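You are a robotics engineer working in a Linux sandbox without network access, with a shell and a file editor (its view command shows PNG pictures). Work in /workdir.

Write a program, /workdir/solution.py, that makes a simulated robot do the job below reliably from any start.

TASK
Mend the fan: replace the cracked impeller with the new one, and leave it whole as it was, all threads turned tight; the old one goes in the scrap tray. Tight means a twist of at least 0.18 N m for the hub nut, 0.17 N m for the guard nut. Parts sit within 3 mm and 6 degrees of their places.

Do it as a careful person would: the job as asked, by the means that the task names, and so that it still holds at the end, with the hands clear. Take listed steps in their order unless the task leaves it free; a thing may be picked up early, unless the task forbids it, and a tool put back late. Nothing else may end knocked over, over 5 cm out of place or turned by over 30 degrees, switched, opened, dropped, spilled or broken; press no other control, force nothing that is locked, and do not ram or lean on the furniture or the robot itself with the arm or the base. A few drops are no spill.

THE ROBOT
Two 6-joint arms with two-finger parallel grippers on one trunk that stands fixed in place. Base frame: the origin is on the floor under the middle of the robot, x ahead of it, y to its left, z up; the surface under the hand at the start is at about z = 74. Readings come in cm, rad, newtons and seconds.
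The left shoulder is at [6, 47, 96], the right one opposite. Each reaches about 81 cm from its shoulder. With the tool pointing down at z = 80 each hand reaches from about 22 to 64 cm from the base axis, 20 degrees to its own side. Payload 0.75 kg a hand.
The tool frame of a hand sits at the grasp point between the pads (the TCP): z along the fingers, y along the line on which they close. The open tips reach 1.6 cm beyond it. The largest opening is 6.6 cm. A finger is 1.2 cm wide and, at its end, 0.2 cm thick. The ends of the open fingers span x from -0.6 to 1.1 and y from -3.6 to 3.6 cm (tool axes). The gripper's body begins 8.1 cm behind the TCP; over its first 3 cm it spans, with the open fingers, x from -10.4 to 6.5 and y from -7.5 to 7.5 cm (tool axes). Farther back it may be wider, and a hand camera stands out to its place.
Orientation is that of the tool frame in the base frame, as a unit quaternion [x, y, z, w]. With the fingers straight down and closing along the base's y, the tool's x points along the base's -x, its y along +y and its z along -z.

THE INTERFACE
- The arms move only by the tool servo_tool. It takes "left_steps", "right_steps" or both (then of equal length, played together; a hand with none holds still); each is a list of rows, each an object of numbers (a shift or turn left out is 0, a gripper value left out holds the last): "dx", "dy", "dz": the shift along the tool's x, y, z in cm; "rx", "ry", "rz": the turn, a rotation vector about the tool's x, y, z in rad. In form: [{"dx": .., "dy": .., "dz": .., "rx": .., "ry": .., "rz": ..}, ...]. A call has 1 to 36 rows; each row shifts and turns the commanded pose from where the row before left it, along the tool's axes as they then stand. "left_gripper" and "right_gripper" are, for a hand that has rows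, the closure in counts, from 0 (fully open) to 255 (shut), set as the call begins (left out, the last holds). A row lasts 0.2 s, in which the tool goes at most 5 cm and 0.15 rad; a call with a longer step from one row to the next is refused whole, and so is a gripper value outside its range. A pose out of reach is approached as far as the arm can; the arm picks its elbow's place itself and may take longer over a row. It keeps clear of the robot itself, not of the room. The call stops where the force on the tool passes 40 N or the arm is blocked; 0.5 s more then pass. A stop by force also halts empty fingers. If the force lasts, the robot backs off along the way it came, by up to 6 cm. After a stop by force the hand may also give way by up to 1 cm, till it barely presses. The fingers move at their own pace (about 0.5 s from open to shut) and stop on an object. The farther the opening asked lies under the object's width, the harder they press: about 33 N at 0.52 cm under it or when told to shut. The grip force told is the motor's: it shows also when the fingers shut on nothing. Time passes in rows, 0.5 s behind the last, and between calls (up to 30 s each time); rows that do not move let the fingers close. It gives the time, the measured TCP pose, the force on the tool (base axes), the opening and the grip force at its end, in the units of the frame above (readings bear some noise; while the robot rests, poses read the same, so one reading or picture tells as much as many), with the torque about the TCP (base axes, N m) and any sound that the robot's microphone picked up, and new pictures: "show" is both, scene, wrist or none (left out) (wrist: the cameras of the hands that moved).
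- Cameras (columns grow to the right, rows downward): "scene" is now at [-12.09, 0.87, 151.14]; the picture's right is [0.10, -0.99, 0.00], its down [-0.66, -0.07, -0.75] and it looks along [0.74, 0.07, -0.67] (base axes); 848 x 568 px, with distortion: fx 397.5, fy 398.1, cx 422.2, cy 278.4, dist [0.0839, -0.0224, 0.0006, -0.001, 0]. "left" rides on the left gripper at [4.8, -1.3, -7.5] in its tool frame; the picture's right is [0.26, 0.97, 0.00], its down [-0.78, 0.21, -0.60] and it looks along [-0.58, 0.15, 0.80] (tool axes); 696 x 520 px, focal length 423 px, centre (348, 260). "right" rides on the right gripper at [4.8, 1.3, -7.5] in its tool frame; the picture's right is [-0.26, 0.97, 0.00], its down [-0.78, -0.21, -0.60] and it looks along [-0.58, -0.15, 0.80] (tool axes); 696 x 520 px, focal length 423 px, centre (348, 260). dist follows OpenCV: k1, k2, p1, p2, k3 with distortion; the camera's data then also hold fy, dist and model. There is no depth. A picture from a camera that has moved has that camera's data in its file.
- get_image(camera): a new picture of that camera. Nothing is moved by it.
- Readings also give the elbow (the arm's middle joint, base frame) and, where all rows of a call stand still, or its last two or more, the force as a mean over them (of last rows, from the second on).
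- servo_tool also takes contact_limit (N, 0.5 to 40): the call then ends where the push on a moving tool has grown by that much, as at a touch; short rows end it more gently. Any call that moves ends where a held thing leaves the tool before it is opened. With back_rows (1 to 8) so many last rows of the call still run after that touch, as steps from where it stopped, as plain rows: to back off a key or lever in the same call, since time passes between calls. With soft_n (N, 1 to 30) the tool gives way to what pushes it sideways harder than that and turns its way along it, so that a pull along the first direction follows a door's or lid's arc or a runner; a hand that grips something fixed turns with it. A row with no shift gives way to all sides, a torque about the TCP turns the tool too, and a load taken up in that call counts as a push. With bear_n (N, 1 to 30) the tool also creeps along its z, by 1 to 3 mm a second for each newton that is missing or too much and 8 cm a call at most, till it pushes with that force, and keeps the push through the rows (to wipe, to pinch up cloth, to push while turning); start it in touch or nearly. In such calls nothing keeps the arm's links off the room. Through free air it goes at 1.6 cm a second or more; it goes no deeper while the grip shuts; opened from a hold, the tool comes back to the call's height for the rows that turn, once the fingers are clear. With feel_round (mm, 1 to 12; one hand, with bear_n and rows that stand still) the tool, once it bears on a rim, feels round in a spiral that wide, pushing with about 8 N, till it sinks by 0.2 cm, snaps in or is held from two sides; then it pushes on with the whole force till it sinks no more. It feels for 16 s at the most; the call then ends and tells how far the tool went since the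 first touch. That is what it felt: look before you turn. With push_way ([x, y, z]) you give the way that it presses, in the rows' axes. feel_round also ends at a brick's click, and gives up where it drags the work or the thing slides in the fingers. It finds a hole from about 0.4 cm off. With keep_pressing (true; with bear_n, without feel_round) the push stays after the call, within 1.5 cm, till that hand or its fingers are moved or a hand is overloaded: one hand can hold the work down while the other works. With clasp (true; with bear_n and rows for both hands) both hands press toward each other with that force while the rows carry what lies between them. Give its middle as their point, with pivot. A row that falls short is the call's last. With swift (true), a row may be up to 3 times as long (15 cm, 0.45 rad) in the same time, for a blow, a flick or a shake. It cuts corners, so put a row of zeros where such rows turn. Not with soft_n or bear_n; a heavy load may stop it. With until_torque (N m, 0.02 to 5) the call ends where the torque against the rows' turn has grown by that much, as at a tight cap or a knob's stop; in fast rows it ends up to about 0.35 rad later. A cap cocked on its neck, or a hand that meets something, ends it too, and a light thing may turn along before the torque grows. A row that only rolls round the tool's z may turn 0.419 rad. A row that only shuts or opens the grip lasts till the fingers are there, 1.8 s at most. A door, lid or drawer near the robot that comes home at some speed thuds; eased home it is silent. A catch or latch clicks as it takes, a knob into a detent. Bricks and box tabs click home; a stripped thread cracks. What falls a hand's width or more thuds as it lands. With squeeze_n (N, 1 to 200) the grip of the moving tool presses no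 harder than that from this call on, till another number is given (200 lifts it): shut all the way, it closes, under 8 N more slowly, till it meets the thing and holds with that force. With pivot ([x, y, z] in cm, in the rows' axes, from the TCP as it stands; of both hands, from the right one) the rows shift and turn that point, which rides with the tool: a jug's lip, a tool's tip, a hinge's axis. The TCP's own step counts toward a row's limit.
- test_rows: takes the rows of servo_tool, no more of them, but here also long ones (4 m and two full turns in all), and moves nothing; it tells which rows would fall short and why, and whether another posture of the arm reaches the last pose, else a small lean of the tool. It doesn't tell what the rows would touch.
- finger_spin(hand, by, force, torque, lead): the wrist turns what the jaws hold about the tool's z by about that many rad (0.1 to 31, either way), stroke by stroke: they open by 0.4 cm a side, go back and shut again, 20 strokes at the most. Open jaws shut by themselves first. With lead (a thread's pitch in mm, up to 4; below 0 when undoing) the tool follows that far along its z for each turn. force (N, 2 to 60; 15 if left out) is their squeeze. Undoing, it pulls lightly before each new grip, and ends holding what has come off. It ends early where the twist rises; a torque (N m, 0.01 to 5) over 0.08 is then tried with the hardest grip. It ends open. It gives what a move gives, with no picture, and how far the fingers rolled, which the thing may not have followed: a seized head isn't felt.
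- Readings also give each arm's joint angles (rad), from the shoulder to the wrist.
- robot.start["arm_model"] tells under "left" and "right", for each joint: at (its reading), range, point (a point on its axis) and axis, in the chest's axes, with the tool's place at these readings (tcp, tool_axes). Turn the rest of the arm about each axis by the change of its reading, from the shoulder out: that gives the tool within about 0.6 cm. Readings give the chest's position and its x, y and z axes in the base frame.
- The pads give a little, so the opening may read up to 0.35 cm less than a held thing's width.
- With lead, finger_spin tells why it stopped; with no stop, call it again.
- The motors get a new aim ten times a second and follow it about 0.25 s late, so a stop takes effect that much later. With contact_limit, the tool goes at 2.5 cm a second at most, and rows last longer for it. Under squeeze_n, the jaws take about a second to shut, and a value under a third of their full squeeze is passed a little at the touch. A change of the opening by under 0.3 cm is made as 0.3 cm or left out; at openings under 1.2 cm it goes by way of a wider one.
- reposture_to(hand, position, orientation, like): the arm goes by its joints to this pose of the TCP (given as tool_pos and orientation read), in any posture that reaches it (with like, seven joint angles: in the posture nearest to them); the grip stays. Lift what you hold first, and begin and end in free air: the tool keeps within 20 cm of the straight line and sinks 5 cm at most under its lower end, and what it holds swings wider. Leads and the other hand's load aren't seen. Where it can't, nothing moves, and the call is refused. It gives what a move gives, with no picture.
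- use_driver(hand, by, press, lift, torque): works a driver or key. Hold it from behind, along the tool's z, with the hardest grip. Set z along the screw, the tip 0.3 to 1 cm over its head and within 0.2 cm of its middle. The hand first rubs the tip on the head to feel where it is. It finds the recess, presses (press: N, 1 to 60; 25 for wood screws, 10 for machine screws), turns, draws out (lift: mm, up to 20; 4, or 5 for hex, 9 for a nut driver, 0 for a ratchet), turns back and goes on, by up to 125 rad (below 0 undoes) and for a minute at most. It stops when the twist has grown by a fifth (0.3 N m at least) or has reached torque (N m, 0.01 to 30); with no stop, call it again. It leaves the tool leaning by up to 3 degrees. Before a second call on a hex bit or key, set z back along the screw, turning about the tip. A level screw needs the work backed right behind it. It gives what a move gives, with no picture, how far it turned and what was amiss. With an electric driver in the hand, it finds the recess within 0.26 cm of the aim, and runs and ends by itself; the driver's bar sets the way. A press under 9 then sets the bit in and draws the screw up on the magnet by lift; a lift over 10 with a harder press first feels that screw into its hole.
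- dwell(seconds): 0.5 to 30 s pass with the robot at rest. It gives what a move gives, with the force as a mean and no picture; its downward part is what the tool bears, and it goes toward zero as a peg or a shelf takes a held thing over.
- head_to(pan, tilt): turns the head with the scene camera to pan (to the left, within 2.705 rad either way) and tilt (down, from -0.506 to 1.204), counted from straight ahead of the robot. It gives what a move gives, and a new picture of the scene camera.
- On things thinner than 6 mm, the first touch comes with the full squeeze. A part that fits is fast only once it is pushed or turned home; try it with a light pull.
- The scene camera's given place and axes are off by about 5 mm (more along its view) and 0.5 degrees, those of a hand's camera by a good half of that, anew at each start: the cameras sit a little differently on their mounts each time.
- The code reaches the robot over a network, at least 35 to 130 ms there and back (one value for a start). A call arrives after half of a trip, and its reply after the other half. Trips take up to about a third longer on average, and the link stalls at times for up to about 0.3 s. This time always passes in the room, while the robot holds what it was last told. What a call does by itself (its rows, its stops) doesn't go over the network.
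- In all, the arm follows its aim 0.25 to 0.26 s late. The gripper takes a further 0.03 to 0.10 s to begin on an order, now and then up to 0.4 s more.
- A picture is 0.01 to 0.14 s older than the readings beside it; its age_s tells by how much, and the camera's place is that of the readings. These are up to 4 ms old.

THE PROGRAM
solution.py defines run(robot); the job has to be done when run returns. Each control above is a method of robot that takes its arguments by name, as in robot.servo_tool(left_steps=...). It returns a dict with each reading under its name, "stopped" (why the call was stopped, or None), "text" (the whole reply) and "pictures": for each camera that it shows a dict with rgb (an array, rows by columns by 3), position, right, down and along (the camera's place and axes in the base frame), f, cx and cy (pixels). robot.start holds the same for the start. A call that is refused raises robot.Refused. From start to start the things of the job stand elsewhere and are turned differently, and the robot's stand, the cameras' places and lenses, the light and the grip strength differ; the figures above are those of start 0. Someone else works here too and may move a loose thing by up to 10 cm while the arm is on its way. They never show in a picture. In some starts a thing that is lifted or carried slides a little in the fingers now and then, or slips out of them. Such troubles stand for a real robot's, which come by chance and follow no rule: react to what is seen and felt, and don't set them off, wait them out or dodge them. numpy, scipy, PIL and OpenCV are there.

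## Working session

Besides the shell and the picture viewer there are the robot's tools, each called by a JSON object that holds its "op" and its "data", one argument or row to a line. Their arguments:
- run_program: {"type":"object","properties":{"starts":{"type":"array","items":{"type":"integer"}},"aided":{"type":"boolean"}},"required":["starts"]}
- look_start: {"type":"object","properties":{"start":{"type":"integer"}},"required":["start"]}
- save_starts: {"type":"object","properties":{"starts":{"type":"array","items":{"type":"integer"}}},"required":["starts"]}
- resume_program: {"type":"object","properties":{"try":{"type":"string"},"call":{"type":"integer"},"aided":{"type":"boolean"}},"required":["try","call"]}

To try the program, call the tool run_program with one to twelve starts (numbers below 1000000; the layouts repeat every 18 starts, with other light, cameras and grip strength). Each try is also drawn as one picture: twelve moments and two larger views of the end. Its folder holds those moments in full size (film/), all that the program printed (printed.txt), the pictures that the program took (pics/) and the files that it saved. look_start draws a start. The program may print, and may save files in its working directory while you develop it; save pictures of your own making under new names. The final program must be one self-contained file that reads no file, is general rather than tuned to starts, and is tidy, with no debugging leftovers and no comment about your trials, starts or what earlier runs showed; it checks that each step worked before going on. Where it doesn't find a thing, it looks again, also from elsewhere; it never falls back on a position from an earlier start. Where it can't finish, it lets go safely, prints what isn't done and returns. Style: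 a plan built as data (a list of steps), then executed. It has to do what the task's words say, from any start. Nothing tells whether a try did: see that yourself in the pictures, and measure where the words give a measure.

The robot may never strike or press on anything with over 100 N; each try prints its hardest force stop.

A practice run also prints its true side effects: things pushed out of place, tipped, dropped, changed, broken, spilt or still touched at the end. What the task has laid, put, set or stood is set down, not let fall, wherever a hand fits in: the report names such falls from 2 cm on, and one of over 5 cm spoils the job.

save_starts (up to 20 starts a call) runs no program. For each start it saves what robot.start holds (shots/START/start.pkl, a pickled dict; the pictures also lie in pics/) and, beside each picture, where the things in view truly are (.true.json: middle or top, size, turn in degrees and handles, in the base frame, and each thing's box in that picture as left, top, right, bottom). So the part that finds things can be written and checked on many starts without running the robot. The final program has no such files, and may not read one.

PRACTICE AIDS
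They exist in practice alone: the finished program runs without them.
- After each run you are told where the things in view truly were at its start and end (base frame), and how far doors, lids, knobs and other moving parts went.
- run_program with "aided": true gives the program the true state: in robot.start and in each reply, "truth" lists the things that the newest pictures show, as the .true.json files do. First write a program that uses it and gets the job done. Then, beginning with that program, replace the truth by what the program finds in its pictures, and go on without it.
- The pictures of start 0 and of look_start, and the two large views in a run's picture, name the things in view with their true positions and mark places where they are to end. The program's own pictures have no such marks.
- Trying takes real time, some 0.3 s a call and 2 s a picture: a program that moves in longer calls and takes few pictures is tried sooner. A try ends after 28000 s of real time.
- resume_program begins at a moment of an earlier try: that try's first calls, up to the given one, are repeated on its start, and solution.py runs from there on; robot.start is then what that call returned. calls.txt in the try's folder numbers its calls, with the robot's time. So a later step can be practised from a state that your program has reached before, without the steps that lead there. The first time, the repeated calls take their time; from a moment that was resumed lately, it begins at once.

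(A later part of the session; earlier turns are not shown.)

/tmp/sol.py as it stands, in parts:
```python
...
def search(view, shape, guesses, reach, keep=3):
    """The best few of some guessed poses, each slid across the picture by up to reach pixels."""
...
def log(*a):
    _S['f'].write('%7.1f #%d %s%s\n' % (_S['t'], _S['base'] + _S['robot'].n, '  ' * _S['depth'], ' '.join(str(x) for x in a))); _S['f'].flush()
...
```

```bash
cd /workdir && cat dev/xd.py dev/gn.py dev/lg.sh; ls; ls runs 2>/dev/null | tail -5
```

```text
_set = Job.set_nut
def _set2(self, nut, slack, limit=np.inf, tight=0.0):
    _TW.clear(); t = _set(self, nut, slack, limit, tight)
    if nut in self.nuts: print('n%d[%s]%.0f/%s' % (self.nuts.index(nut), ' '.join('%.0f:%.0f' % (s, 100 * w) for s, w in _TW if w > 0.2 and (s < -8 or s > 5)), np.degrees(nut.slack), phase(self, nut)), end=' ')
    return t
Job.set_nut = _set2
_wind = Job.wind_guard
def _wind2(self, sense):
    gauge(self, 'before'); _wind(self, sense); gauge(self, 'wind%+d' % sense); print('W%+d' % sense, end=' ')
Job.wind_guard = _wind2
def experiment(job, plan):
    for k in (0, 1):
        c = job.nuts[k].corner; job.feel_corners(k); print('corner %.1f' % np.degrees(job.nuts[k].corner)); job.nuts[k].corner = c; job.nuts[k].wait = SHORT_OF_SEAT
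    for cycle in range(2):
        job.carry_out(plan[:1]); gauge(job, 'home')
        if cycle == 0:
            for _ in range(2):
                if job.attempt(job.raise_guard_nuts): break
            print()
            job.feel_corners(2); print('corner %.1f' % np.degrees(job.nuts[2].corner)); job.nuts[2].corner = 0; job.nuts[2].wait = SHORT_OF_SEAT
"""offline: guard motion between gauge pictures of a run"""
import sys; sys.path.insert(0,'/workdir/dev')
from gm import *
def gauges(run):
    last=None
    for n,nm,kw,r in stream(run):
        if nm=='get_image' and 'left' in r.get('pictures',{}): last=r['pictures']['left']
        if nm=='note' and kw[0]=='gauge':
            v=View(dict(last,rgb=cv2.imdecode(last['rgb'],1)),kw[2]); mask_fingers(v,kw[3],kw[4]); yield kw[1],v,kw[5],kw[6]
def corners(eye):
    out=[]
    for k in range(3):
        e=lug(apply(inverse(post(k)),eye)); e=only(e,np.arange(len(e.points))<30)
        e=only(e,~behind(apply(inverse(post(k)),eye),e.points,1.4,10.1,12.9)); out.append(placed(post(k),e))
    return joined(out)
def measure(v,fan,slacks):
    nuts=together(*(mounted(post(k,D.nut_seat+s/3600),guard_nut) for k,s in enumerate(slacks)))
    fan=locate(v,together(plate,guard,nuts),fan,FAN_DOUBT,30,(-.05,0,.05)).pose
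    g=fan
    for reach in (4,3,2,2,2):
        o1,c1,w1,s1=v.match(together(plate,nuts,corners),fan,reach); o2,c2,w2,s2=v.match(guard,g,reach)
        R=fan[:3,:3]; ex=np.c_[s2[:,:3]@R[:,:2],s2[:,3:]@R[:,2]]
        A=np.r_[np.c_[s1,np.zeros((len(s1),3))],np.c_[s2,ex]]; o=np.r_[o1,o2]; c=np.r_[c1*w1,c2*w2]; x=np.zeros(9)
        for sc in (1.5,1,.7,.7):
            w=c/(1+((o-A@x)/sc)**2); x=np.linalg.solve(A.T@(A*w[:,None])+1e-3*np.eye(9),A.T@(w*o))
        rel=inverse(fan)@g@pose((x[6],x[7],0),(0,0,x[8])); fan=nudged(fan,x[:6]); g=fan@rel
    return np.array([rel[0,3],rel[1,3],heading(rel)]),fan
if __name__=='__main__':
    rows=[(tag,measure(v,fan,sl)[0]) for tag,v,fan,sl in gauges(sys.argv[1])]
    zero=np.array(eval(sys.argv[2])) if len(sys.argv)>2 else np.mean([r for t,r in rows[1:4]],0); print('zero',zero*[1,1,9.9])
    for tag,r in rows:
        r=r-zero; u=np.array([r[0]*np.cos(k*THIRD)+r[1]*np.sin(k*THIRD) for k in range(3)])
        t=np.array([-r[0]*np.sin(k*THIRD)+r[1]*np.cos(k*THIRD) for k in range(3)])+9.9*r[2]
        print('%-12s u %4.0f %4.0f %4.0f  t %4.0f %4.0f %4.0f  rot %4.0f'%(tag,*1000*u,*1000*t,9900*r[2]))
#!/bin/bash
# lg.sh RUN FROM TO [regex] : log lines of steps FROM..TO-1
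awk -v a=$2 -v b=$3 '/==== STEP/{c=($5>=a && $5<b)} c' /workdir/runs/$1/log.txt | grep -E "${4:-.}" | awk '{$1=$1};1' | cut -c1-${W:-175}
dev
mk.sh
mk2.sh
pics
runs
shots
solution.py
src
src_053
src_056
src_058
src_old
start0
v
059_start49
059_start50
059_start52
059_start53
059_start54
```

```bash
cd /workdir && ls runs/059_start48 | head -50 | tr '\n' ' '; cat runs/059_start48/printed.txt | cut -c1-400; W=150 dev/lg.sh 059_start48 21 22 'STEP|set_nut|wind_guard|push_guard|drive_home|feel_corners|unscrew|screw_on' | head -90
```

```text
calls.txt film film.png log.txt pics printed.txt rec.pkl solution.py state_00_0.pkl state_01_10.pkl state_02_11.pkl state_03_30.pkl state_04_90.pkl state_05_144.pkl state_06_181.pkl state_07_232.pkl state_08_264.pkl state_09_318.pkl state_10_367.pkl state_11_416.pkl state_12_461.pkl state_13_525.pkl state_14_570.pkl state_14_628.pkl state_14_666.pkl state_14_706.pkl state_15_757.pkl state_16_829.pkl state_17_883.pkl state_18_922.pkl state_19_1000.pkl state_20_1071.pkl state_21_1137.pkl state_21_1422.pkl state_21_1598.pkl state_21_1759.pkl state_21_3125.pkl state_21_3284.pkl trouble: the new impeller doesn't go home
trouble: the new impeller doesn't go home
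trouble: the new impeller doesn't go home
n0 -4/16 NO n1 -15/6 n2 -8/11 NO trouble: a guard nut jammed
n0 -9/12 NO n1 -13/8 n2 -11/9 trouble: a guard nut jammed
n0 -6/14 NO n1 -13/8 n2 -9/11 NO trouble: a guard nut jammed
n2 -14/4 n0 -14/6 n1 -15/5 n0 -13/7 n1 -14/6 n2 -7/8 NO trouble: a guard nut jammed
n0 -13/8 n1 -14/7 n2 -8/7 NO trouble: a guard nut jammed
n0 -10/10 n1 -14/6 n2 -7/7 NO trouble: a guard nut jammed
not done: tighten the guard nuts; put the fan back in its place; take the hands clear
t 4847 calls 3447 cpu 218
1761.4 #1137 ==== STEP 21 tighten the guard nuts
1761.4 #1137 push_guard 0
1790.4 #1155 set_nut guard nut0 0.26 0.45
1846.6 #1200 push_guard 1
1875.6 #1219 set_nut guard nut1 0.26 0.45
1929.6 #1265 push_guard 2
1954.3 #1283 set_nut guard nut2 0.26 0.45
2006.2 #1327 wind_guard 1
2038.9 #1342 drive_home guard nut0
2038.9 #1342 set_nut guard nut0 -0.24 0.45 0.31
2070.9 #1367 drive_home guard nut1
2070.9 #1367 set_nut guard nut1 -0.24 0.45 0.31
2094.3 #1390 drive_home guard nut2
2094.3 #1390 set_nut guard nut2 -0.24 0.45 0.31
2129.6 #1422 ==== STEP 21 tighten the guard nuts
2129.6 #1422 set_nut guard nut1 0.26
2156.9 #1442 set_nut guard nut0 0.31
2183.3 #1462 set_nut guard nut2 0.31
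2204.0 #1480 wind_guard 1
2232.8 #1493 drive_home guard nut0
2232.8 #1493 set_nut guard nut0 -0.24 0.45 0.31
2265.8 #1521 drive_home guard nut1
2265.8 #1521 set_nut guard nut1 -0.24 0.45 0.31
2290.2 #1546 drive_home guard nut2
2290.2 #1546 set_nut guard nut2 -0.24 0.45 0.31
2334.7 #1598 ==== STEP 21 tighten the guard nuts
2334.7 #1598 set_nut guard nut1 0.26
2364.6 #1621 set_nut guard nut2 0.31
2390.0 #1642 set_nut guard nut0 0.35
2418.2 #1664 wind_guard 1
2446.4 #1677 drive_home guard nut0
2446.4 #1677 set_nut guard nut0 -0.24 0.45 0.31
2481.7 #1704 drive_home guard nut1
2481.7 #1704 set_nut guard nut1 -0.24 0.45 0.31
2506.3 #1729 drive_home guard nut2
2506.3 #1729 set_nut guard nut2 -0.24 0.45 0.31
2538.1 #1759 ==== STEP 21 tighten the guard nuts
2538.1 #1759 feel_corners 0
2538.1 #1759 set_nut guard nut1 0.26
2565.0 #1778 set_nut guard nut2 0.35
2587.6 #1797 set_nut guard nut0 0.37
2615.4 #1818 wind_guard -1
2643.7 #1831 push_guard 2
2671.9 #1850 set_nut guard nut2 4.89
2717.4 #1892 push_guard 1
2742.7 #1910 set_nut guard nut1 4.89
2790.3 #1952 push_guard 0
2820.9 #1970 set_nut guard nut0 4.89
2868.1 #2013 push_guard 0 1
2899.7 #2032 drive_home guard nut2
2899.7 #2032 set_nut guard nut2 -0.24 0.45 0.31
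2952.5 #2083 set_nut guard nut0 1.57 0.24
3009.2 #2124 set_nut guard nut0 4.89
3049.6 #2149 set_nut guard nut2 4.89
3100.8 #2201 unscrew guard nut0
3185.1 #2240 screw_on 0
3289.1 #2297 feel_corners 1
3289.1 #2297 push_guard 1 1
3313.5 #2312 drive_home guard nut0
3313.5 #2312 set_nut guard nut0 -0.24 0.45 0.31
3374.1 #2368 set_nut guard nut1 1.57 0.24
3411.4 #2401 set_nut guard nut1 4.89
3448.4 #2425 set_nut guard nut0 4.89
3502.7 #2479 unscrew guard nut1
3579.7 #2515 screw_on 1
3680.6 #2572 feel_corners 2
3680.6 #2572 push_guard 2 1
3708.3 #2590 drive_home guard nut1
3708.3 #2590 set_nut guard nut1 -0.24 0.45 0.31
3769.3 #2646 set_nut guard nut2 1.57 0.24
3826.0 #2688 set_nut guard nut2 4.89
3853.3 #2707 set_nut guard nut1 4.89
3906.2 #2760 unscrew guard nut2
3989.8 #2800 screw_on 2
4083.1 #2853 push_guard 0
4105.5 #2869 set_nut guard nut0 0.28 0.45
4150.1 #2909 push_guard 1
4174.8 #2926 set_nut guard nut1 0.28 0.45
4216.0 #2966 push_guard 2
4239.3 #2983 set_nut guard nut2 0.28 0.45
4303.6 #3033 wind_guard 1
4331.8 #3047 drive_home guard nut0
4331.8 #3047 set_nut guard nut0 -0.24 0.45 0.31
4361.6 #3070 drive_home guard nut1
4361.6 #3070 set_nut guard nut1 -0.24 0.45 0.31
4388.4 #3094 drive_home guard nut2
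4388.4 #3094 set_nut guard nut2 -0.24 0.45 0.31
4427.5 #3125 ==== STEP 21 tighten the guard nuts
4427.5 #3125 set_nut guard nut0 0.28
4460.8 #3148 set_nut guard nut1 0.28
```

```bash
cd /workdir && cat dev/dh.py dev/wl.py | head -70; for s in 37 53 54 40 42 43 49 52; do echo -n "$s: "; grep -E 'n[012] ' runs/059_start$s/printed.txt | cut -c1-200 | tr '\n' '|'; echo; done
```

```text
"""dh.py RUN... : twist curves of each drive_home"""
import sys, re
for run in sys.argv[1:]:
    cur = None
    for line in open('runs/%s/log.txt' % run):
        if ' drive_home ' in line: cur = []; head = line.split()[-1]; depth = len(line[line.index('#'):].split(' ', 1)[1]) - len(line[line.index('#'):].split(' ', 1)[1].lstrip())
        elif cur is not None:
            m = re.search(r'stroke .* tw (\S+) ang \S+ slack (\S+)', line)
            if m and float(m[2]) < 20: cur.append('%s:%d' % (m[2], 100 * float(m[1])))
            m = re.search(r'angerr (\S+)', line)
            if m: err = m[1]
            if re.search(r'= (True|False)$', line): print(run[:3], head, 'err', err, ' '.join(cur[-16:]), line.split()[-1]); cur = None
"""wl.py RUN... : each wind with the parks before it and the stalls after it"""
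import sys, re, pickle, numpy as np
for run in sys.argv[1:]:
    f = open('runs/%s/rec.pkl' % run, 'rb'); calls = []
    while True:
        try: name, kw, r = pickle.load(f)
        except EOFError: break
        if name != 'note': calls.append({k: v for k, v in r.items() if k.startswith('left')} | dict(rows=len(kw.get('left_steps', []))))
    slack = {}; fan = None; out = None
    for line in open('runs/%s/log.txt' % run):
        m = re.search(r'sight  L guard nut(\d).* slack (\S+) angerr (\S+)', line)
        if m: slack[int(m[1])] = int(m[2])
        m = re.search(r'sight_fan .* true \[(.*), (.*)\] y(\S+)', line)
        if m:
            new = np.array([float(x) for x in m.groups()])
            if out and out[-1] == 'moved': out.append('%s' % (new - fan).round(1))
            fan = new
        if ' wind_guard ' in line:
            if out: print(*out)
            out = [run[4:], 'W' + line.split()[-1], 'at %.0f,%.0f' % tuple(fan[:2]), 'parks', [slack[k] for k in range(3)]]
        if ' leave_knob ' in line and out and len(out) == 5:
            n = int(line.split()[1][1:]); a, b = calls[n - 1], calls[n]
            out += ['tq %.2f F%s roll %.1f' % (b['left_torque'][2], b['left_wrist_force'], np.degrees(b['left_joint angles'][6] - a['left_joint angles'][6])), 'moved']
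        if ' drive_home ' in line: k = int(line.split()[-1][-1])
        if re.search(r'#\d+     ?= (True|False)$', line) and out and len(out) > 5: out.append('%d' % slack[k])
    print(*out)
37: n0 -14/6 n1 -14/7 n2 -15/5 done: the fan is mended|
53: n0 -14/5 n1 -11/7 n2 -15/6 done: the fan is mended|
54: n0 -14/7 n1 -14/7 n2 -12/9 done: the fan is mended|
40: n0 -14/5 n1 -12/7 n2 -16/5 done: the fan is mended|
42: n0 -14/8 n1 -13/8 n2 -13/7 done: the fan is mended|
43: n1 -14/7 n0 -14/7 n1 -15/6 n2 -12/6 done: the fan is mended|
49: n0 -14/7 n1 -14/6 n2 -13/7 done: the fan is mended|
52: n0 -9/6 NO n1 -15/7 n2 -15/6 trouble: a guard nut jammed|n0 -9/5 NO n1 -14/7 n2 -15/6 trouble: a guard nut jammed|n0 -11/5 n1 -14/7 n2 -16/4 done: the fan is mended|
```

```bash
cd /workdir && W=200 dev/lg.sh 059_start52 18 19 | head -48
```

```text
1134.2 #799 ==== STEP 18 screw on guard nut 1
1134.2 #799 screw_on 0
1134.2 #799 start_thread guard nut0
1134.2 #799 recover guard nut0
1134.2 #799 take L guard nut0
1142.3 #800 travel L [36.56 33.44 82.48]@-42 93.12 3.20 = p [36.13 33.29 82.44] F [-0.2 1.5 1. ] w 3.19
1142.3 #801 sight L guard nut0 75 (0) (-1,0,1) (1,1,1,0.00,0.00,0.00) = sup 1.00 n36 [36.57 33.42 73.6 ]@150 ang 2266 slack 2266 headerr -3 true [36.8, 32.8, 75.1] y63.0 t0 off [-0.04 -0.46 8.84]
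1142.3 #801 pick L guard nut0 -2.80 None 3.00
1142.3 #801 centre L guard nut0 3.05 0.20 -2.80 None
1148.6 #803 settle L [36.55 33.47 78.4 ]@-42 0.20 = miss [-0.06 0.09 0.06] lag [ 0.09 0.28 -0.33]
1148.6 #804 sight L guard nut0 = sup 0.97 n36 [36.59 33.25 73.59]@150 ang 2266 slack 2266 headerr -3 true [36.8, 32.8, 75.1] y63.0 t0 off [-0.04 0.11 4.75]
1148.6 #804 centre L guard nut0 1.25 0.12 -2.80 None
1151.7 #805 settle L [36.6 33.26 76.59]@-42 0.12 = miss [-0. 0.02 -0.04] lag [ 0.09 0.3 -0.37]
1151.7 #806 sight L guard nut0 = sup 0.91 n34 [36.59 33.15 73.58]@150 ang 2266 slack 2266 headerr -3 true [36.8, 32.8, 75.1] y63.0 t0 off [-0.03 0.04 3.05]
1152.8 #807 lift L guard nut0 3.00 1.00 15
1156.3 #810 pull L 3.00 1.00 15 [0. 0. 1.] = False p [36.32 33.44 79.08] F [-0.6 -0.3 -1. ] w 2.31
1156.3 #811 sight_load L = sup 1.00 n25 held [-0.08 0.04 3.12]@168 tilt 0.8 w 2.31
1156.3 #811 = True
1159.2 #812 travel L [43.5 13.42 93.32]@-63 93.12 None = p [43.9 14.08 93.55] F [-3.1 2.1 -0.9] w 2.31
1159.2 #813 sight_load L = sup 0.98 n25 held [-0.07 0.04 3.09]@168 tilt 3.3 w 2.31
1159.2 #813 sight_fan L 45 turns=(-0.05,0,0.05) = sup 0.82 n246 [34.12 10.83 73.5 ]@25 tilt 3.1 true [34.2, 9.0] y27.0 t0
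1166.0 #816 poise L [42.99 13.9 91.7 ]@-105 0.15 = miss [-0.03 -0.03 0.07] lag [-0.52 -0.18 -0.82]
1166.0 #817 sight_fan L 18 (0.50,0.50,0.50,0.02,0.02,0.04) = sup 0.69 n183 [34.16 10.72 73.51]@24 tilt 2.8 true [34.2, 9.0] y27.0 t0
1170.0 #819 poise L [43.24 14.01 88.76]@-105 = miss [ 0.05 -0.03 0.05] lag [-0.49 -0.12 -0.77]
1170.0 #820 sight_load L = sup 0.95 n25 held [-0.04 0.04 3.06]@168 tilt 2.7 w 2.31
1170.0 #820 sight_fan L 18 (0.50,0.50,0.50,0.02,0.02,0.04) = sup 0.68 n138 [34.17 10.61 73.51]@24 tilt 2.7 true [34.2, 9.0] y27.0 t0
1173.8 #822 poise L [42.74 14.05 88.6 ]@-105 0.15 = miss [-0.12 0.02 0.03] lag [-0.6 -0.21 -0.77]
1179.2 #829 lower L 1.50 0.10 3 = True p [42.71 13.85 87.98] F [ 1.3 -0.7 6.2] w 2.31
1179.2 #829 feel_for [43.23 14.04 87.98]@-105 0.06 0.11 0.12
1182.5 #830 tap L [43.23 14.04 87.98]@-105 = [-0.19 -0.27 -0.03] p [43.04 13.77 87.95] F [-0.4 1.9 6. ] w 2.31
1185.9 #831 tap L [43.23 14.04 87.98]@-105 = [-0.07 -0.05 -0.1 ] p [43.16 13.99 87.88] F [0.7 1.5 4.3] w 2.33
1189.3 #832 tap L [43.26 14.06 87.98]@-105 = [-0.21 -0.07 0.04] p [43.05 13.99 88.02] F [-1.9 3.4 4.8] w 2.33
1192.7 #833 tap L [43.26 14.06 87.98]@-105 = [-0.11 -0.13 -0.14] p [43.15 13.93 87.84] F [-0.3 0.8 3.7] w 2.31
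1192.7 #833 follow_load guard nut0
1192.7 #834 sight_load L = sup 0.71 n24 held [-0.15 -0.01 3.05]@173 tilt 2.7 w 2.31
1194.3 #835 stroke guard nut0 -1.65 False = tw 0.07 ang 2124 slack 2064 F [-1.3 3.6 7.7]
1194.3 #835 follow_load guard nut0
1194.3 #836 sight_load L = sup 0.91 n25 held [-0.12 0. 3.05]@173 tilt 2.5 w 2.31
1196.0 #837 stroke guard nut0 -1.65 False = tw 0.05 ang 2030 slack 1970 F [0. 0.6 4. ]
1196.0 #837 follow_load guard nut0
1196.0 #838 sight_load L = sup 0.80 n25 held [-0.1 -0. 3. ]@173 tilt 2.7 w 2.31
1197.7 #839 stroke guard nut0 -1.65 False = tw 0.07 ang 1936 slack 1875 F [-1.4 2. 8.7]
1197.7 #839 follow_load guard nut0
1197.7 #840 sight_load L = sup 0.75 n25 held [-0.08 -0.01 2.97]@173 tilt 2.7 w 2.31
1202.2 #845 pull L 2.10 0.30 6 = True p [43.08 14.13 87.77] F [-1.5 2.4 10.2] w 2.31
1202.2 #845 release guard nut0
1203.2 #847 sight L guard nut0 = sup 0.74 n36 [42.97 14.3 84.8 ]@160 ang 1935 slack 1875 angerr 0 true [42.9, 13.7, 86.2] y72.0 t0 off [-0.18 -0.04 2.71]
1204.2 #848 straddle guard nut0 -2.88
```

```bash
cd /workdir && cat > dev/sp.py <<'EOF'
"""sp.py RUN... : held heading through each start_thread, and the snug phase"""
import sys, re
for run in sys.argv[1:]:
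    cur = None
    for line in open('runs/%s/log.txt' % run):
        m = re.search(r'start_thread +guard nut(\d)', line)
        if m: cur = [run[9:], 'n' + m[1]]; k = int(m[1]); taps = 0; ph = None
        if cur is None: continue
        m = re.search(r'sight_load .*\]@(\S+) ', line)
        if m: cur.append('%d' % (int(m[1]) % 20))
        if ' feel_for ' in line: cur.append('|')
        if ' tap ' in line: taps += 1
        m = re.search(r'stroke .* ang (\S+) slack (\S+)', line)
        if m and ph is None: ph = (int(m[1]) - int(m[2])) % 45; cur.append('/')
        m = re.search(r'sight  L guard nut.*angerr (\S+)', line)
        if m and ph is not None: print(*cur, ' taps', taps, 'snug', ph, 'err', m[1]); cur = None
        if '!!' in line and cur: print(*cur, 'FAIL taps', taps); cur = None
EOF
python3 dev/sp.py $(ls runs | grep '^059_') 
```

```text
37 n0 2 3 2 | 2 / 1 1 2  taps 1 snug 21 err 0
37 n1 9 9 9 | | FAIL taps 11
37 n1 1 2 | 2 / 0 2 2  taps 1 snug 22 err 1
37 n2 19 19 15 | 17 / 19 18 18  taps 4 snug 19 err -0
40 n0 4 4 4 | 6 / 6 6 7  taps 2 snug 19 err 1
40 n1 12 13 13 | 15 / 15 15 15  taps 1 snug 19 err 0
40 n2 10 9 12 | 12 / 12 12 12  taps 2 snug 21 err -0
42 n0 7 7 7 | 6 / 6 5 6  taps 1 snug 21 err -0
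42 n1 7 7 7 | 6 / 6 6 6  taps 2 snug 22 err 1
42 n2 2 2 1 | 2 / 3 2 3  taps 1 snug 20 err -1
43 n0 12 13 13 | 12 / 11 12 11  taps 1 snug 22 err -1
43 n1 15 15 15 | 16 / 14 15 16  taps 1 snug 21 err 0
43 n2 15 FAIL taps 0
43 n2 0 19 0 | 19 / 0 0 0  taps 1 snug 23 err 80
43 n2 13 12 | 11 / 12 13 13  taps 1 snug 7 err 81
48 n0 9 10 9 | 9 / 9 8 8  taps 1 snug 20 err 0
48 n1 15 16 16 | 15 / 15 15 16  taps 1 snug 21 err 1
48 n2 17 18 16 | 17 / 18 17 18  taps 1 snug 20 err -0
48 n0 2 2 | 1 / 2 3 1  taps 1 snug 21 err -0
48 n1 14 14 | 13 / 13 13 12  taps 1 snug 21 err 0
48 n2 5 5 | 10 / 8 8 9  taps 1 snug 15 err 0
49 n0 2 2 3 | 2 / 2 2 0 FAIL taps 1
49 n1 15 15 15 | 15 / 14 14 16  taps 1 snug 21 err 1
49 n2 5 5 4 | 6 / 6 6 8  taps 1 snug 19 err 0
52 n0 8 8 8 | 13 / 13 13 13  taps 4 snug 15 err 0
52 n1 4 4 4 | 5 / 5 5 7  taps 1 snug 20 err -1
52 n2 6 5 5 | 5 / 6 6 7  taps 3 snug 21 err -0
53 n0 1 1 1 | 3 / 3 3 3  taps 2 snug 19 err -0
53 n1 4 4 4 | 6 / 6 5 7  taps 3 snug 19 err -0
53 n2 6 5 5 | | FAIL taps 11
53 n2 15 15 | 15 / 16 16 16 FAIL taps 1
53 n2 3 1 | 2 / 2 2 3 FAIL taps 2
53 n2 19 0 0 | 1 / 2 3 0  taps 9 snug 20 err -2
54 n0 17 18 16 | 17 / 16 16 17  taps 1 snug 21 err -1
54 n1 19 19 19 | 19 / 19 19 0  taps 1 snug 21 err 0
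54 n2 18 17 17 | 18 / 19 19 18  taps 1 snug 20 err -0
```

```bash
cd /workdir && python3 dev/dh.py 059_start52 059_start48 059_start53 | cut -c1-170
```

```text
059 nut0 err 1 11:10 9:6 5:14 2:13 -2:17 -5:28 -8:41 -11:56 False
059 nut1 err -2 7:6 4:13 -0:13 -3:21 -7:19 -10:27 -13:24 -13:42 True
059 nut2 err -1 12:8 9:8 5:4 2:11 -2:13 -5:12 -8:22 -12:22 -14:28 -14:28 True
059 nut0 err 1 8:8 5:11 1:11 -2:20 -5:27 -8:40 -11:49 False
059 nut1 err -1 11:13 8:11 4:14 1:14 -3:19 -6:17 -10:28 -12:35 -14:36 -14:43 -14:40 True
059 nut2 err -0 7:6 3:9 -0:10 -3:12 -7:16 -11:21 -14:27 -14:32 True
059 nut0 err -0 11:6 8:12 5:12 1:10 -2:22 -6:22 -9:42 -12:40 -13:52 True
059 nut1 err -1 8:6 4:9 1:13 -3:18 -6:19 -9:26 -12:38 -14:40 -14:39 True
059 nut2 err 1 7:4 4:5 1:12 -3:17 -6:14 -10:19 -13:27 -14:27 -18:28 -17:43 True
059 nut0 err -0 6:9 3:16 -0:20 -3:28 -4:38 -6:38 -6:47 False
059 nut1 err 0 11:2 8:9 4:8 1:14 -2:15 -5:16 -9:25 -11:31 -14:38 True
059 nut2 err 1 7:7 4:14 1:13 -3:20 -6:30 -9:41 -12:33 -10:39 -11:42 -12:45 False
059 nut0 err -1 9:7 5:14 2:15 -2:17 -5:23 -8:30 -10:38 -11:41 -11:48 False
059 nut1 err -0 11:7 8:10 4:9 1:13 -2:19 -5:20 -9:23 -11:37 -14:41 -14:41 True
059 nut2 err 0 -8:27 -11:27 -12:31 -12:42 -13:43 -14:37 -14:23 -14:32 -13:33 -13:41 -13:42 -14:26 -14:27 -14:28 -14:11 -14:18 True
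059 nut0 err 0 11:7 8:13 4:15 1:18 -2:23 -6:30 -8:39 -8:46 False
059 nut1 err -0 11:5 7:12 3:11 0:17 -3:20 -7:20 -9:26 -12:30 -14:39 -14:40 True
059 nut2 err 0 8:5 5:7 2:11 -2:13 -5:22 -8:40 -11:41 -12:34 -11:33 -13:51 False
059 nut2 err 1 14:4 10:6 7:7 3:10 0:11 -3:10 -7:13 -10:20 -13:31 -14:34 True
059 nut0 err 0 16:5 7:10 4:11 0:9 -4:16 -7:21 -10:28 -13:28 -14:28 True
059 nut1 err 1 17:10 8:14 4:10 1:16 -3:13 -6:16 -9:28 -12:32 -14:33 True
059 nut0 err 0 9:9 5:12 2:14 -1:16 -5:21 -8:25 -12:44 -14:56 True
059 nut1 err 1 12:4 8:6 5:11 2:11 -1:16 -5:16 -8:24 -12:28 -14:31 True
059 nut2 err -0 7:7 4:10 0:12 -3:20 -6:30 -8:32 -8:42 -8:57 False
059 nut0 err -1 7:7 4:15 0:10 -3:19 -6:24 -10:30 -13:44 -14:49 True
059 nut1 err -0 6:6 3:12 -0:12 -3:16 -7:19 -10:24 -13:30 -14:31 True
059 nut2 err -1 10:6 6:13 3:6 -0:18 -4:22 -7:36 -9:39 -9:43 -10:52 False
059 nut0 err 0 12:6 8:6 5:14 2:16 -2:23 -5:18 -9:34 -11:43 -13:51 True
059 nut1 err 0 7:7 4:12 0:15 -3:16 -6:23 -10:24 -13:31 -14:35 True
059 nut2 err 1 11:6 8:8 5:9 1:10 -3:11 -5:25 -8:36 -9:39 -9:52 False
059 nut0 err -0 12:7 9:12 5:9 2:15 -1:19 -5:19 -8:23 -11:40 -14:53 True
059 nut1 err 0 7:10 4:12 1:15 -3:15 -6:25 -9:37 -12:49 True
059 nut2 err -1 7:4 4:7 0:9 -3:13 -6:17 -10:22 -13:27 -14:43 True
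```

```bash
cd /workdir && python3 dev/wl.py $(ls runs | grep '^059_' | grep -vE '39|44|50') | cut -c1-170; cat dev/go.py | head -30
```

```text
start37 W1 at 32,9 parks [13, 15, 15] tq -0.25 F[1.2, -1.1, 0.1] roll 8.3 moved [-0.3  0.2  1. ]
start40 W1 at 34,10 parks [15, 16, 15] tq -0.25 F[-1.6, 0.4, 0.8] roll 8.6 moved [-0.3  0.2  0. ]
start42 W1 at 34,12 parks [15, 16, 17] tq -0.37 F[-1.9, 1.3, 0.7] roll 8.3 moved [-0.3  0.2 -2. ]
start43 W1 at 32,10 parks [15, 16, 18] tq -0.49 F[-1.5, 1.0, -0.7] roll 8.3 moved [-0.2  0.2  2. ]
start48 W1 at 33,13 parks [16, 14, 17] tq -0.26 F[-2.6, 3.8, 0.9] roll 8.4 moved [-0.5  0.2 -1. ]
start48 W1 at 32,13 parks [17, 15, 18] tq -0.23 F[-0.1, 0.5, 0.0] roll 8.0 moved [-0.3  0.1 -2. ]
start48 W1 at 32,13 parks [20, 15, 17] tq -0.35 F[-1.1, 2.6, -0.2] roll 8.1 moved [-0.4  0.3 -2. ]
start48 W-1 at 31,13 parks [21, 15, 20] tq 0.36 F[-1.8, 1.7, 0.2] roll -8.6 moved [-0.1  0.4  1. ]
start48 W1 at 31,14 parks [15, 15, 17] tq -0.22 F[-1.6, 2.3, 2.4] roll 8.5 moved [-0.3  0.3 -1. ]
start48 W1 at 30,15 parks [15, 17, 19] tq -0.28 F[-0.8, 2.9, -0.2] roll 8.3 moved [-0.4  0.4 -2. ]
start48 W1 at 30,15 parks [14, 16, 22] tq -0.23 F[-2.2, 2.9, 2.2] roll 8.1 moved [-0.5  0.2 -1. ]
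start49 W1 at 34,12 parks [13, 16, 18] tq -0.21 F[-0.5, 1.3, 1.6] roll 8.2 moved [-0.2  0.2 -1. ]
start52 W1 at 34,9 parks [13, 16, 16] tq -0.15 F[-1.7, -0.1, 0.3] roll 8.4 moved [-0.5  0.3 -2. ]
start52 W1 at 33,10 parks [17, 14, 15] tq -0.44 F[-2.2, 2.6, -0.7] roll 8.1 moved [-0.6  0.3 -2. ]
start52 W1 at 33,10 parks [20, 17, 15] tq -0.34 F[-2.2, 0.9, 3.4] roll 8.1 moved [-0.4  0.2 -1. ]
start53 W1 at 35,14 parks [14, 16, 17] tq -0.37 F[-1.4, 0.5, 4.2] roll 8.1 moved [-0.4  0.1 -1. ]
start54 W1 at 34,13 parks [15, 17, 16] tq -0.59 F[-1.2, 3.1, 0.3] roll 8.3 moved [-0.3  0.2 -2. ]
"""offline: what each wind did to the guard, from the pictures before and after it"""
import sys; sys.path.insert(0,'/workdir/dev')
from gn import *
for run in sys.argv[1:]:
    fans = fanlog(run); events = []; cur = None; slack = {}
    for l in open('/workdir/runs/%s/log.txt' % run):
        m = re.search(r'sight  L guard nut(\d).* slack (\S+) angerr', l)
        if m: slack[int(m[1])] = int(m[2])
        if ' wind_guard ' in l: cur = [l.split()[-1], [slack[k] for k in range(3)]]
        elif cur and ' sight_fan ' in l:
            cur.append(int(l.split()[1][1:]))
            if len(cur) == 5: events.append(cur); cur = None
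    want = {n for e in events for n in e[2:]}
    V = {n: v for n, tag, v in pics(run, lambda n, t: n in want)}
    for sense, sl, *ns in events:
        rs = [measure(V[n], fans[n], sl)[0] for n in ns]
        def show(r):
            u = np.array([r[0]*np.cos(k*THIRD)+r[1]*np.sin(k*THIRD) for k in range(3)])
            return 'u %4.0f %4.0f %4.0f rot %4.0f' % (*1000*u, 9900*r[2])
        print(run[4:], sense, sl, 'before', show(rs[0]), '| same', show(rs[1]-rs[0]), '| change', show(rs[2]-rs[0]))
```

```bash
cd /workdir && for r in $(ls runs | grep '^059_'); do echo -n "${r#059_start}: "; W=300 dev/lg.sh $r 8 13 'let_go' >/dev/null; awk '/==== STEP/{c=($5>=8 && $5<13)} c' runs/$r/log.txt | awk '/let_go/{f=1} f&&/ sight /{match($0,/true \[[^]]*\]/); printf "%s ", substr($0,RSTART+5,RLENGTH-5); f=0}' | sed -E 's/, 7[0-9]\.[0-9]//g; s/\.[0-9]//g'; echo; done; grep -n "slipped\|left the tool" runs/059_*/log.txt | grep REPLY | cut -c1-200
```

```text
37: [51, 22] [55, 29] [55, 37] [38, 34] [38, 51] 
39: [57, 43] 
40: [53, 26] [57, 33] [38, 51] [56, 55] [36, 59] 
42: [52, 25] [39, 49] [37, 58] [58, 48] [45, 61] 
43: [38, 30] [37, 38] [39, 54] [59, 25] [30, 31] 
44: [37, 45] [36, 63] [31, 69] [48, 30] [41, 69] 
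48: [44, 31] [34, 65] [31, 57] [50, 57] [27, 67] 
49: [39, 35] [31, 34] [56, 58] [39, 59] [54, 66] 
50: [52, 23] [53, 31] [38, 52] [58, 52] 
52: [36, 32] [57, 50] [55, 58] [39, 54] [55, 20] 
53: [37, 36] [39, 55] [46, 59] [60, 27] [36, 62] 
54: [34, 35] [38, 56] [46, 58] [59, 29] [57, 57] 
runs/059_start39/log.txt:295:  423.4 #331         REPLY stopped in row 1 (left hand): the held thing left the tool; the commanded pose is now the measured one ['stopped in row 1 (left hand): the held 
runs/059_start39/log.txt:376:  563.4 #409             REPLY stopped in row 3 (left hand): the held thing left the tool; the commanded pose is now the measured one ['stopped in row 3 (left hand): the h
runs/059_start43/log.txt:918: 1493.8 #993       REPLY stopped in row 14 (left hand): the held thing left the tool; the commanded pose is now the measured one ['heard: thud\nstopped in row 14 (left han
runs/059_start50/log.txt:407:  651.2 #450           REPLY stopped in row 5 (left hand): the held thing left the tool; the commanded pose is now the measured one ['stopped in row 5 (left hand): the hel
runs/059_start50/log.txt:512:  819.4 #540           REPLY stopped in row 21 (left hand): the held thing left the tool; the commanded pose is now the measured one ['heard: thud, thud\nstopped in row 21
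```

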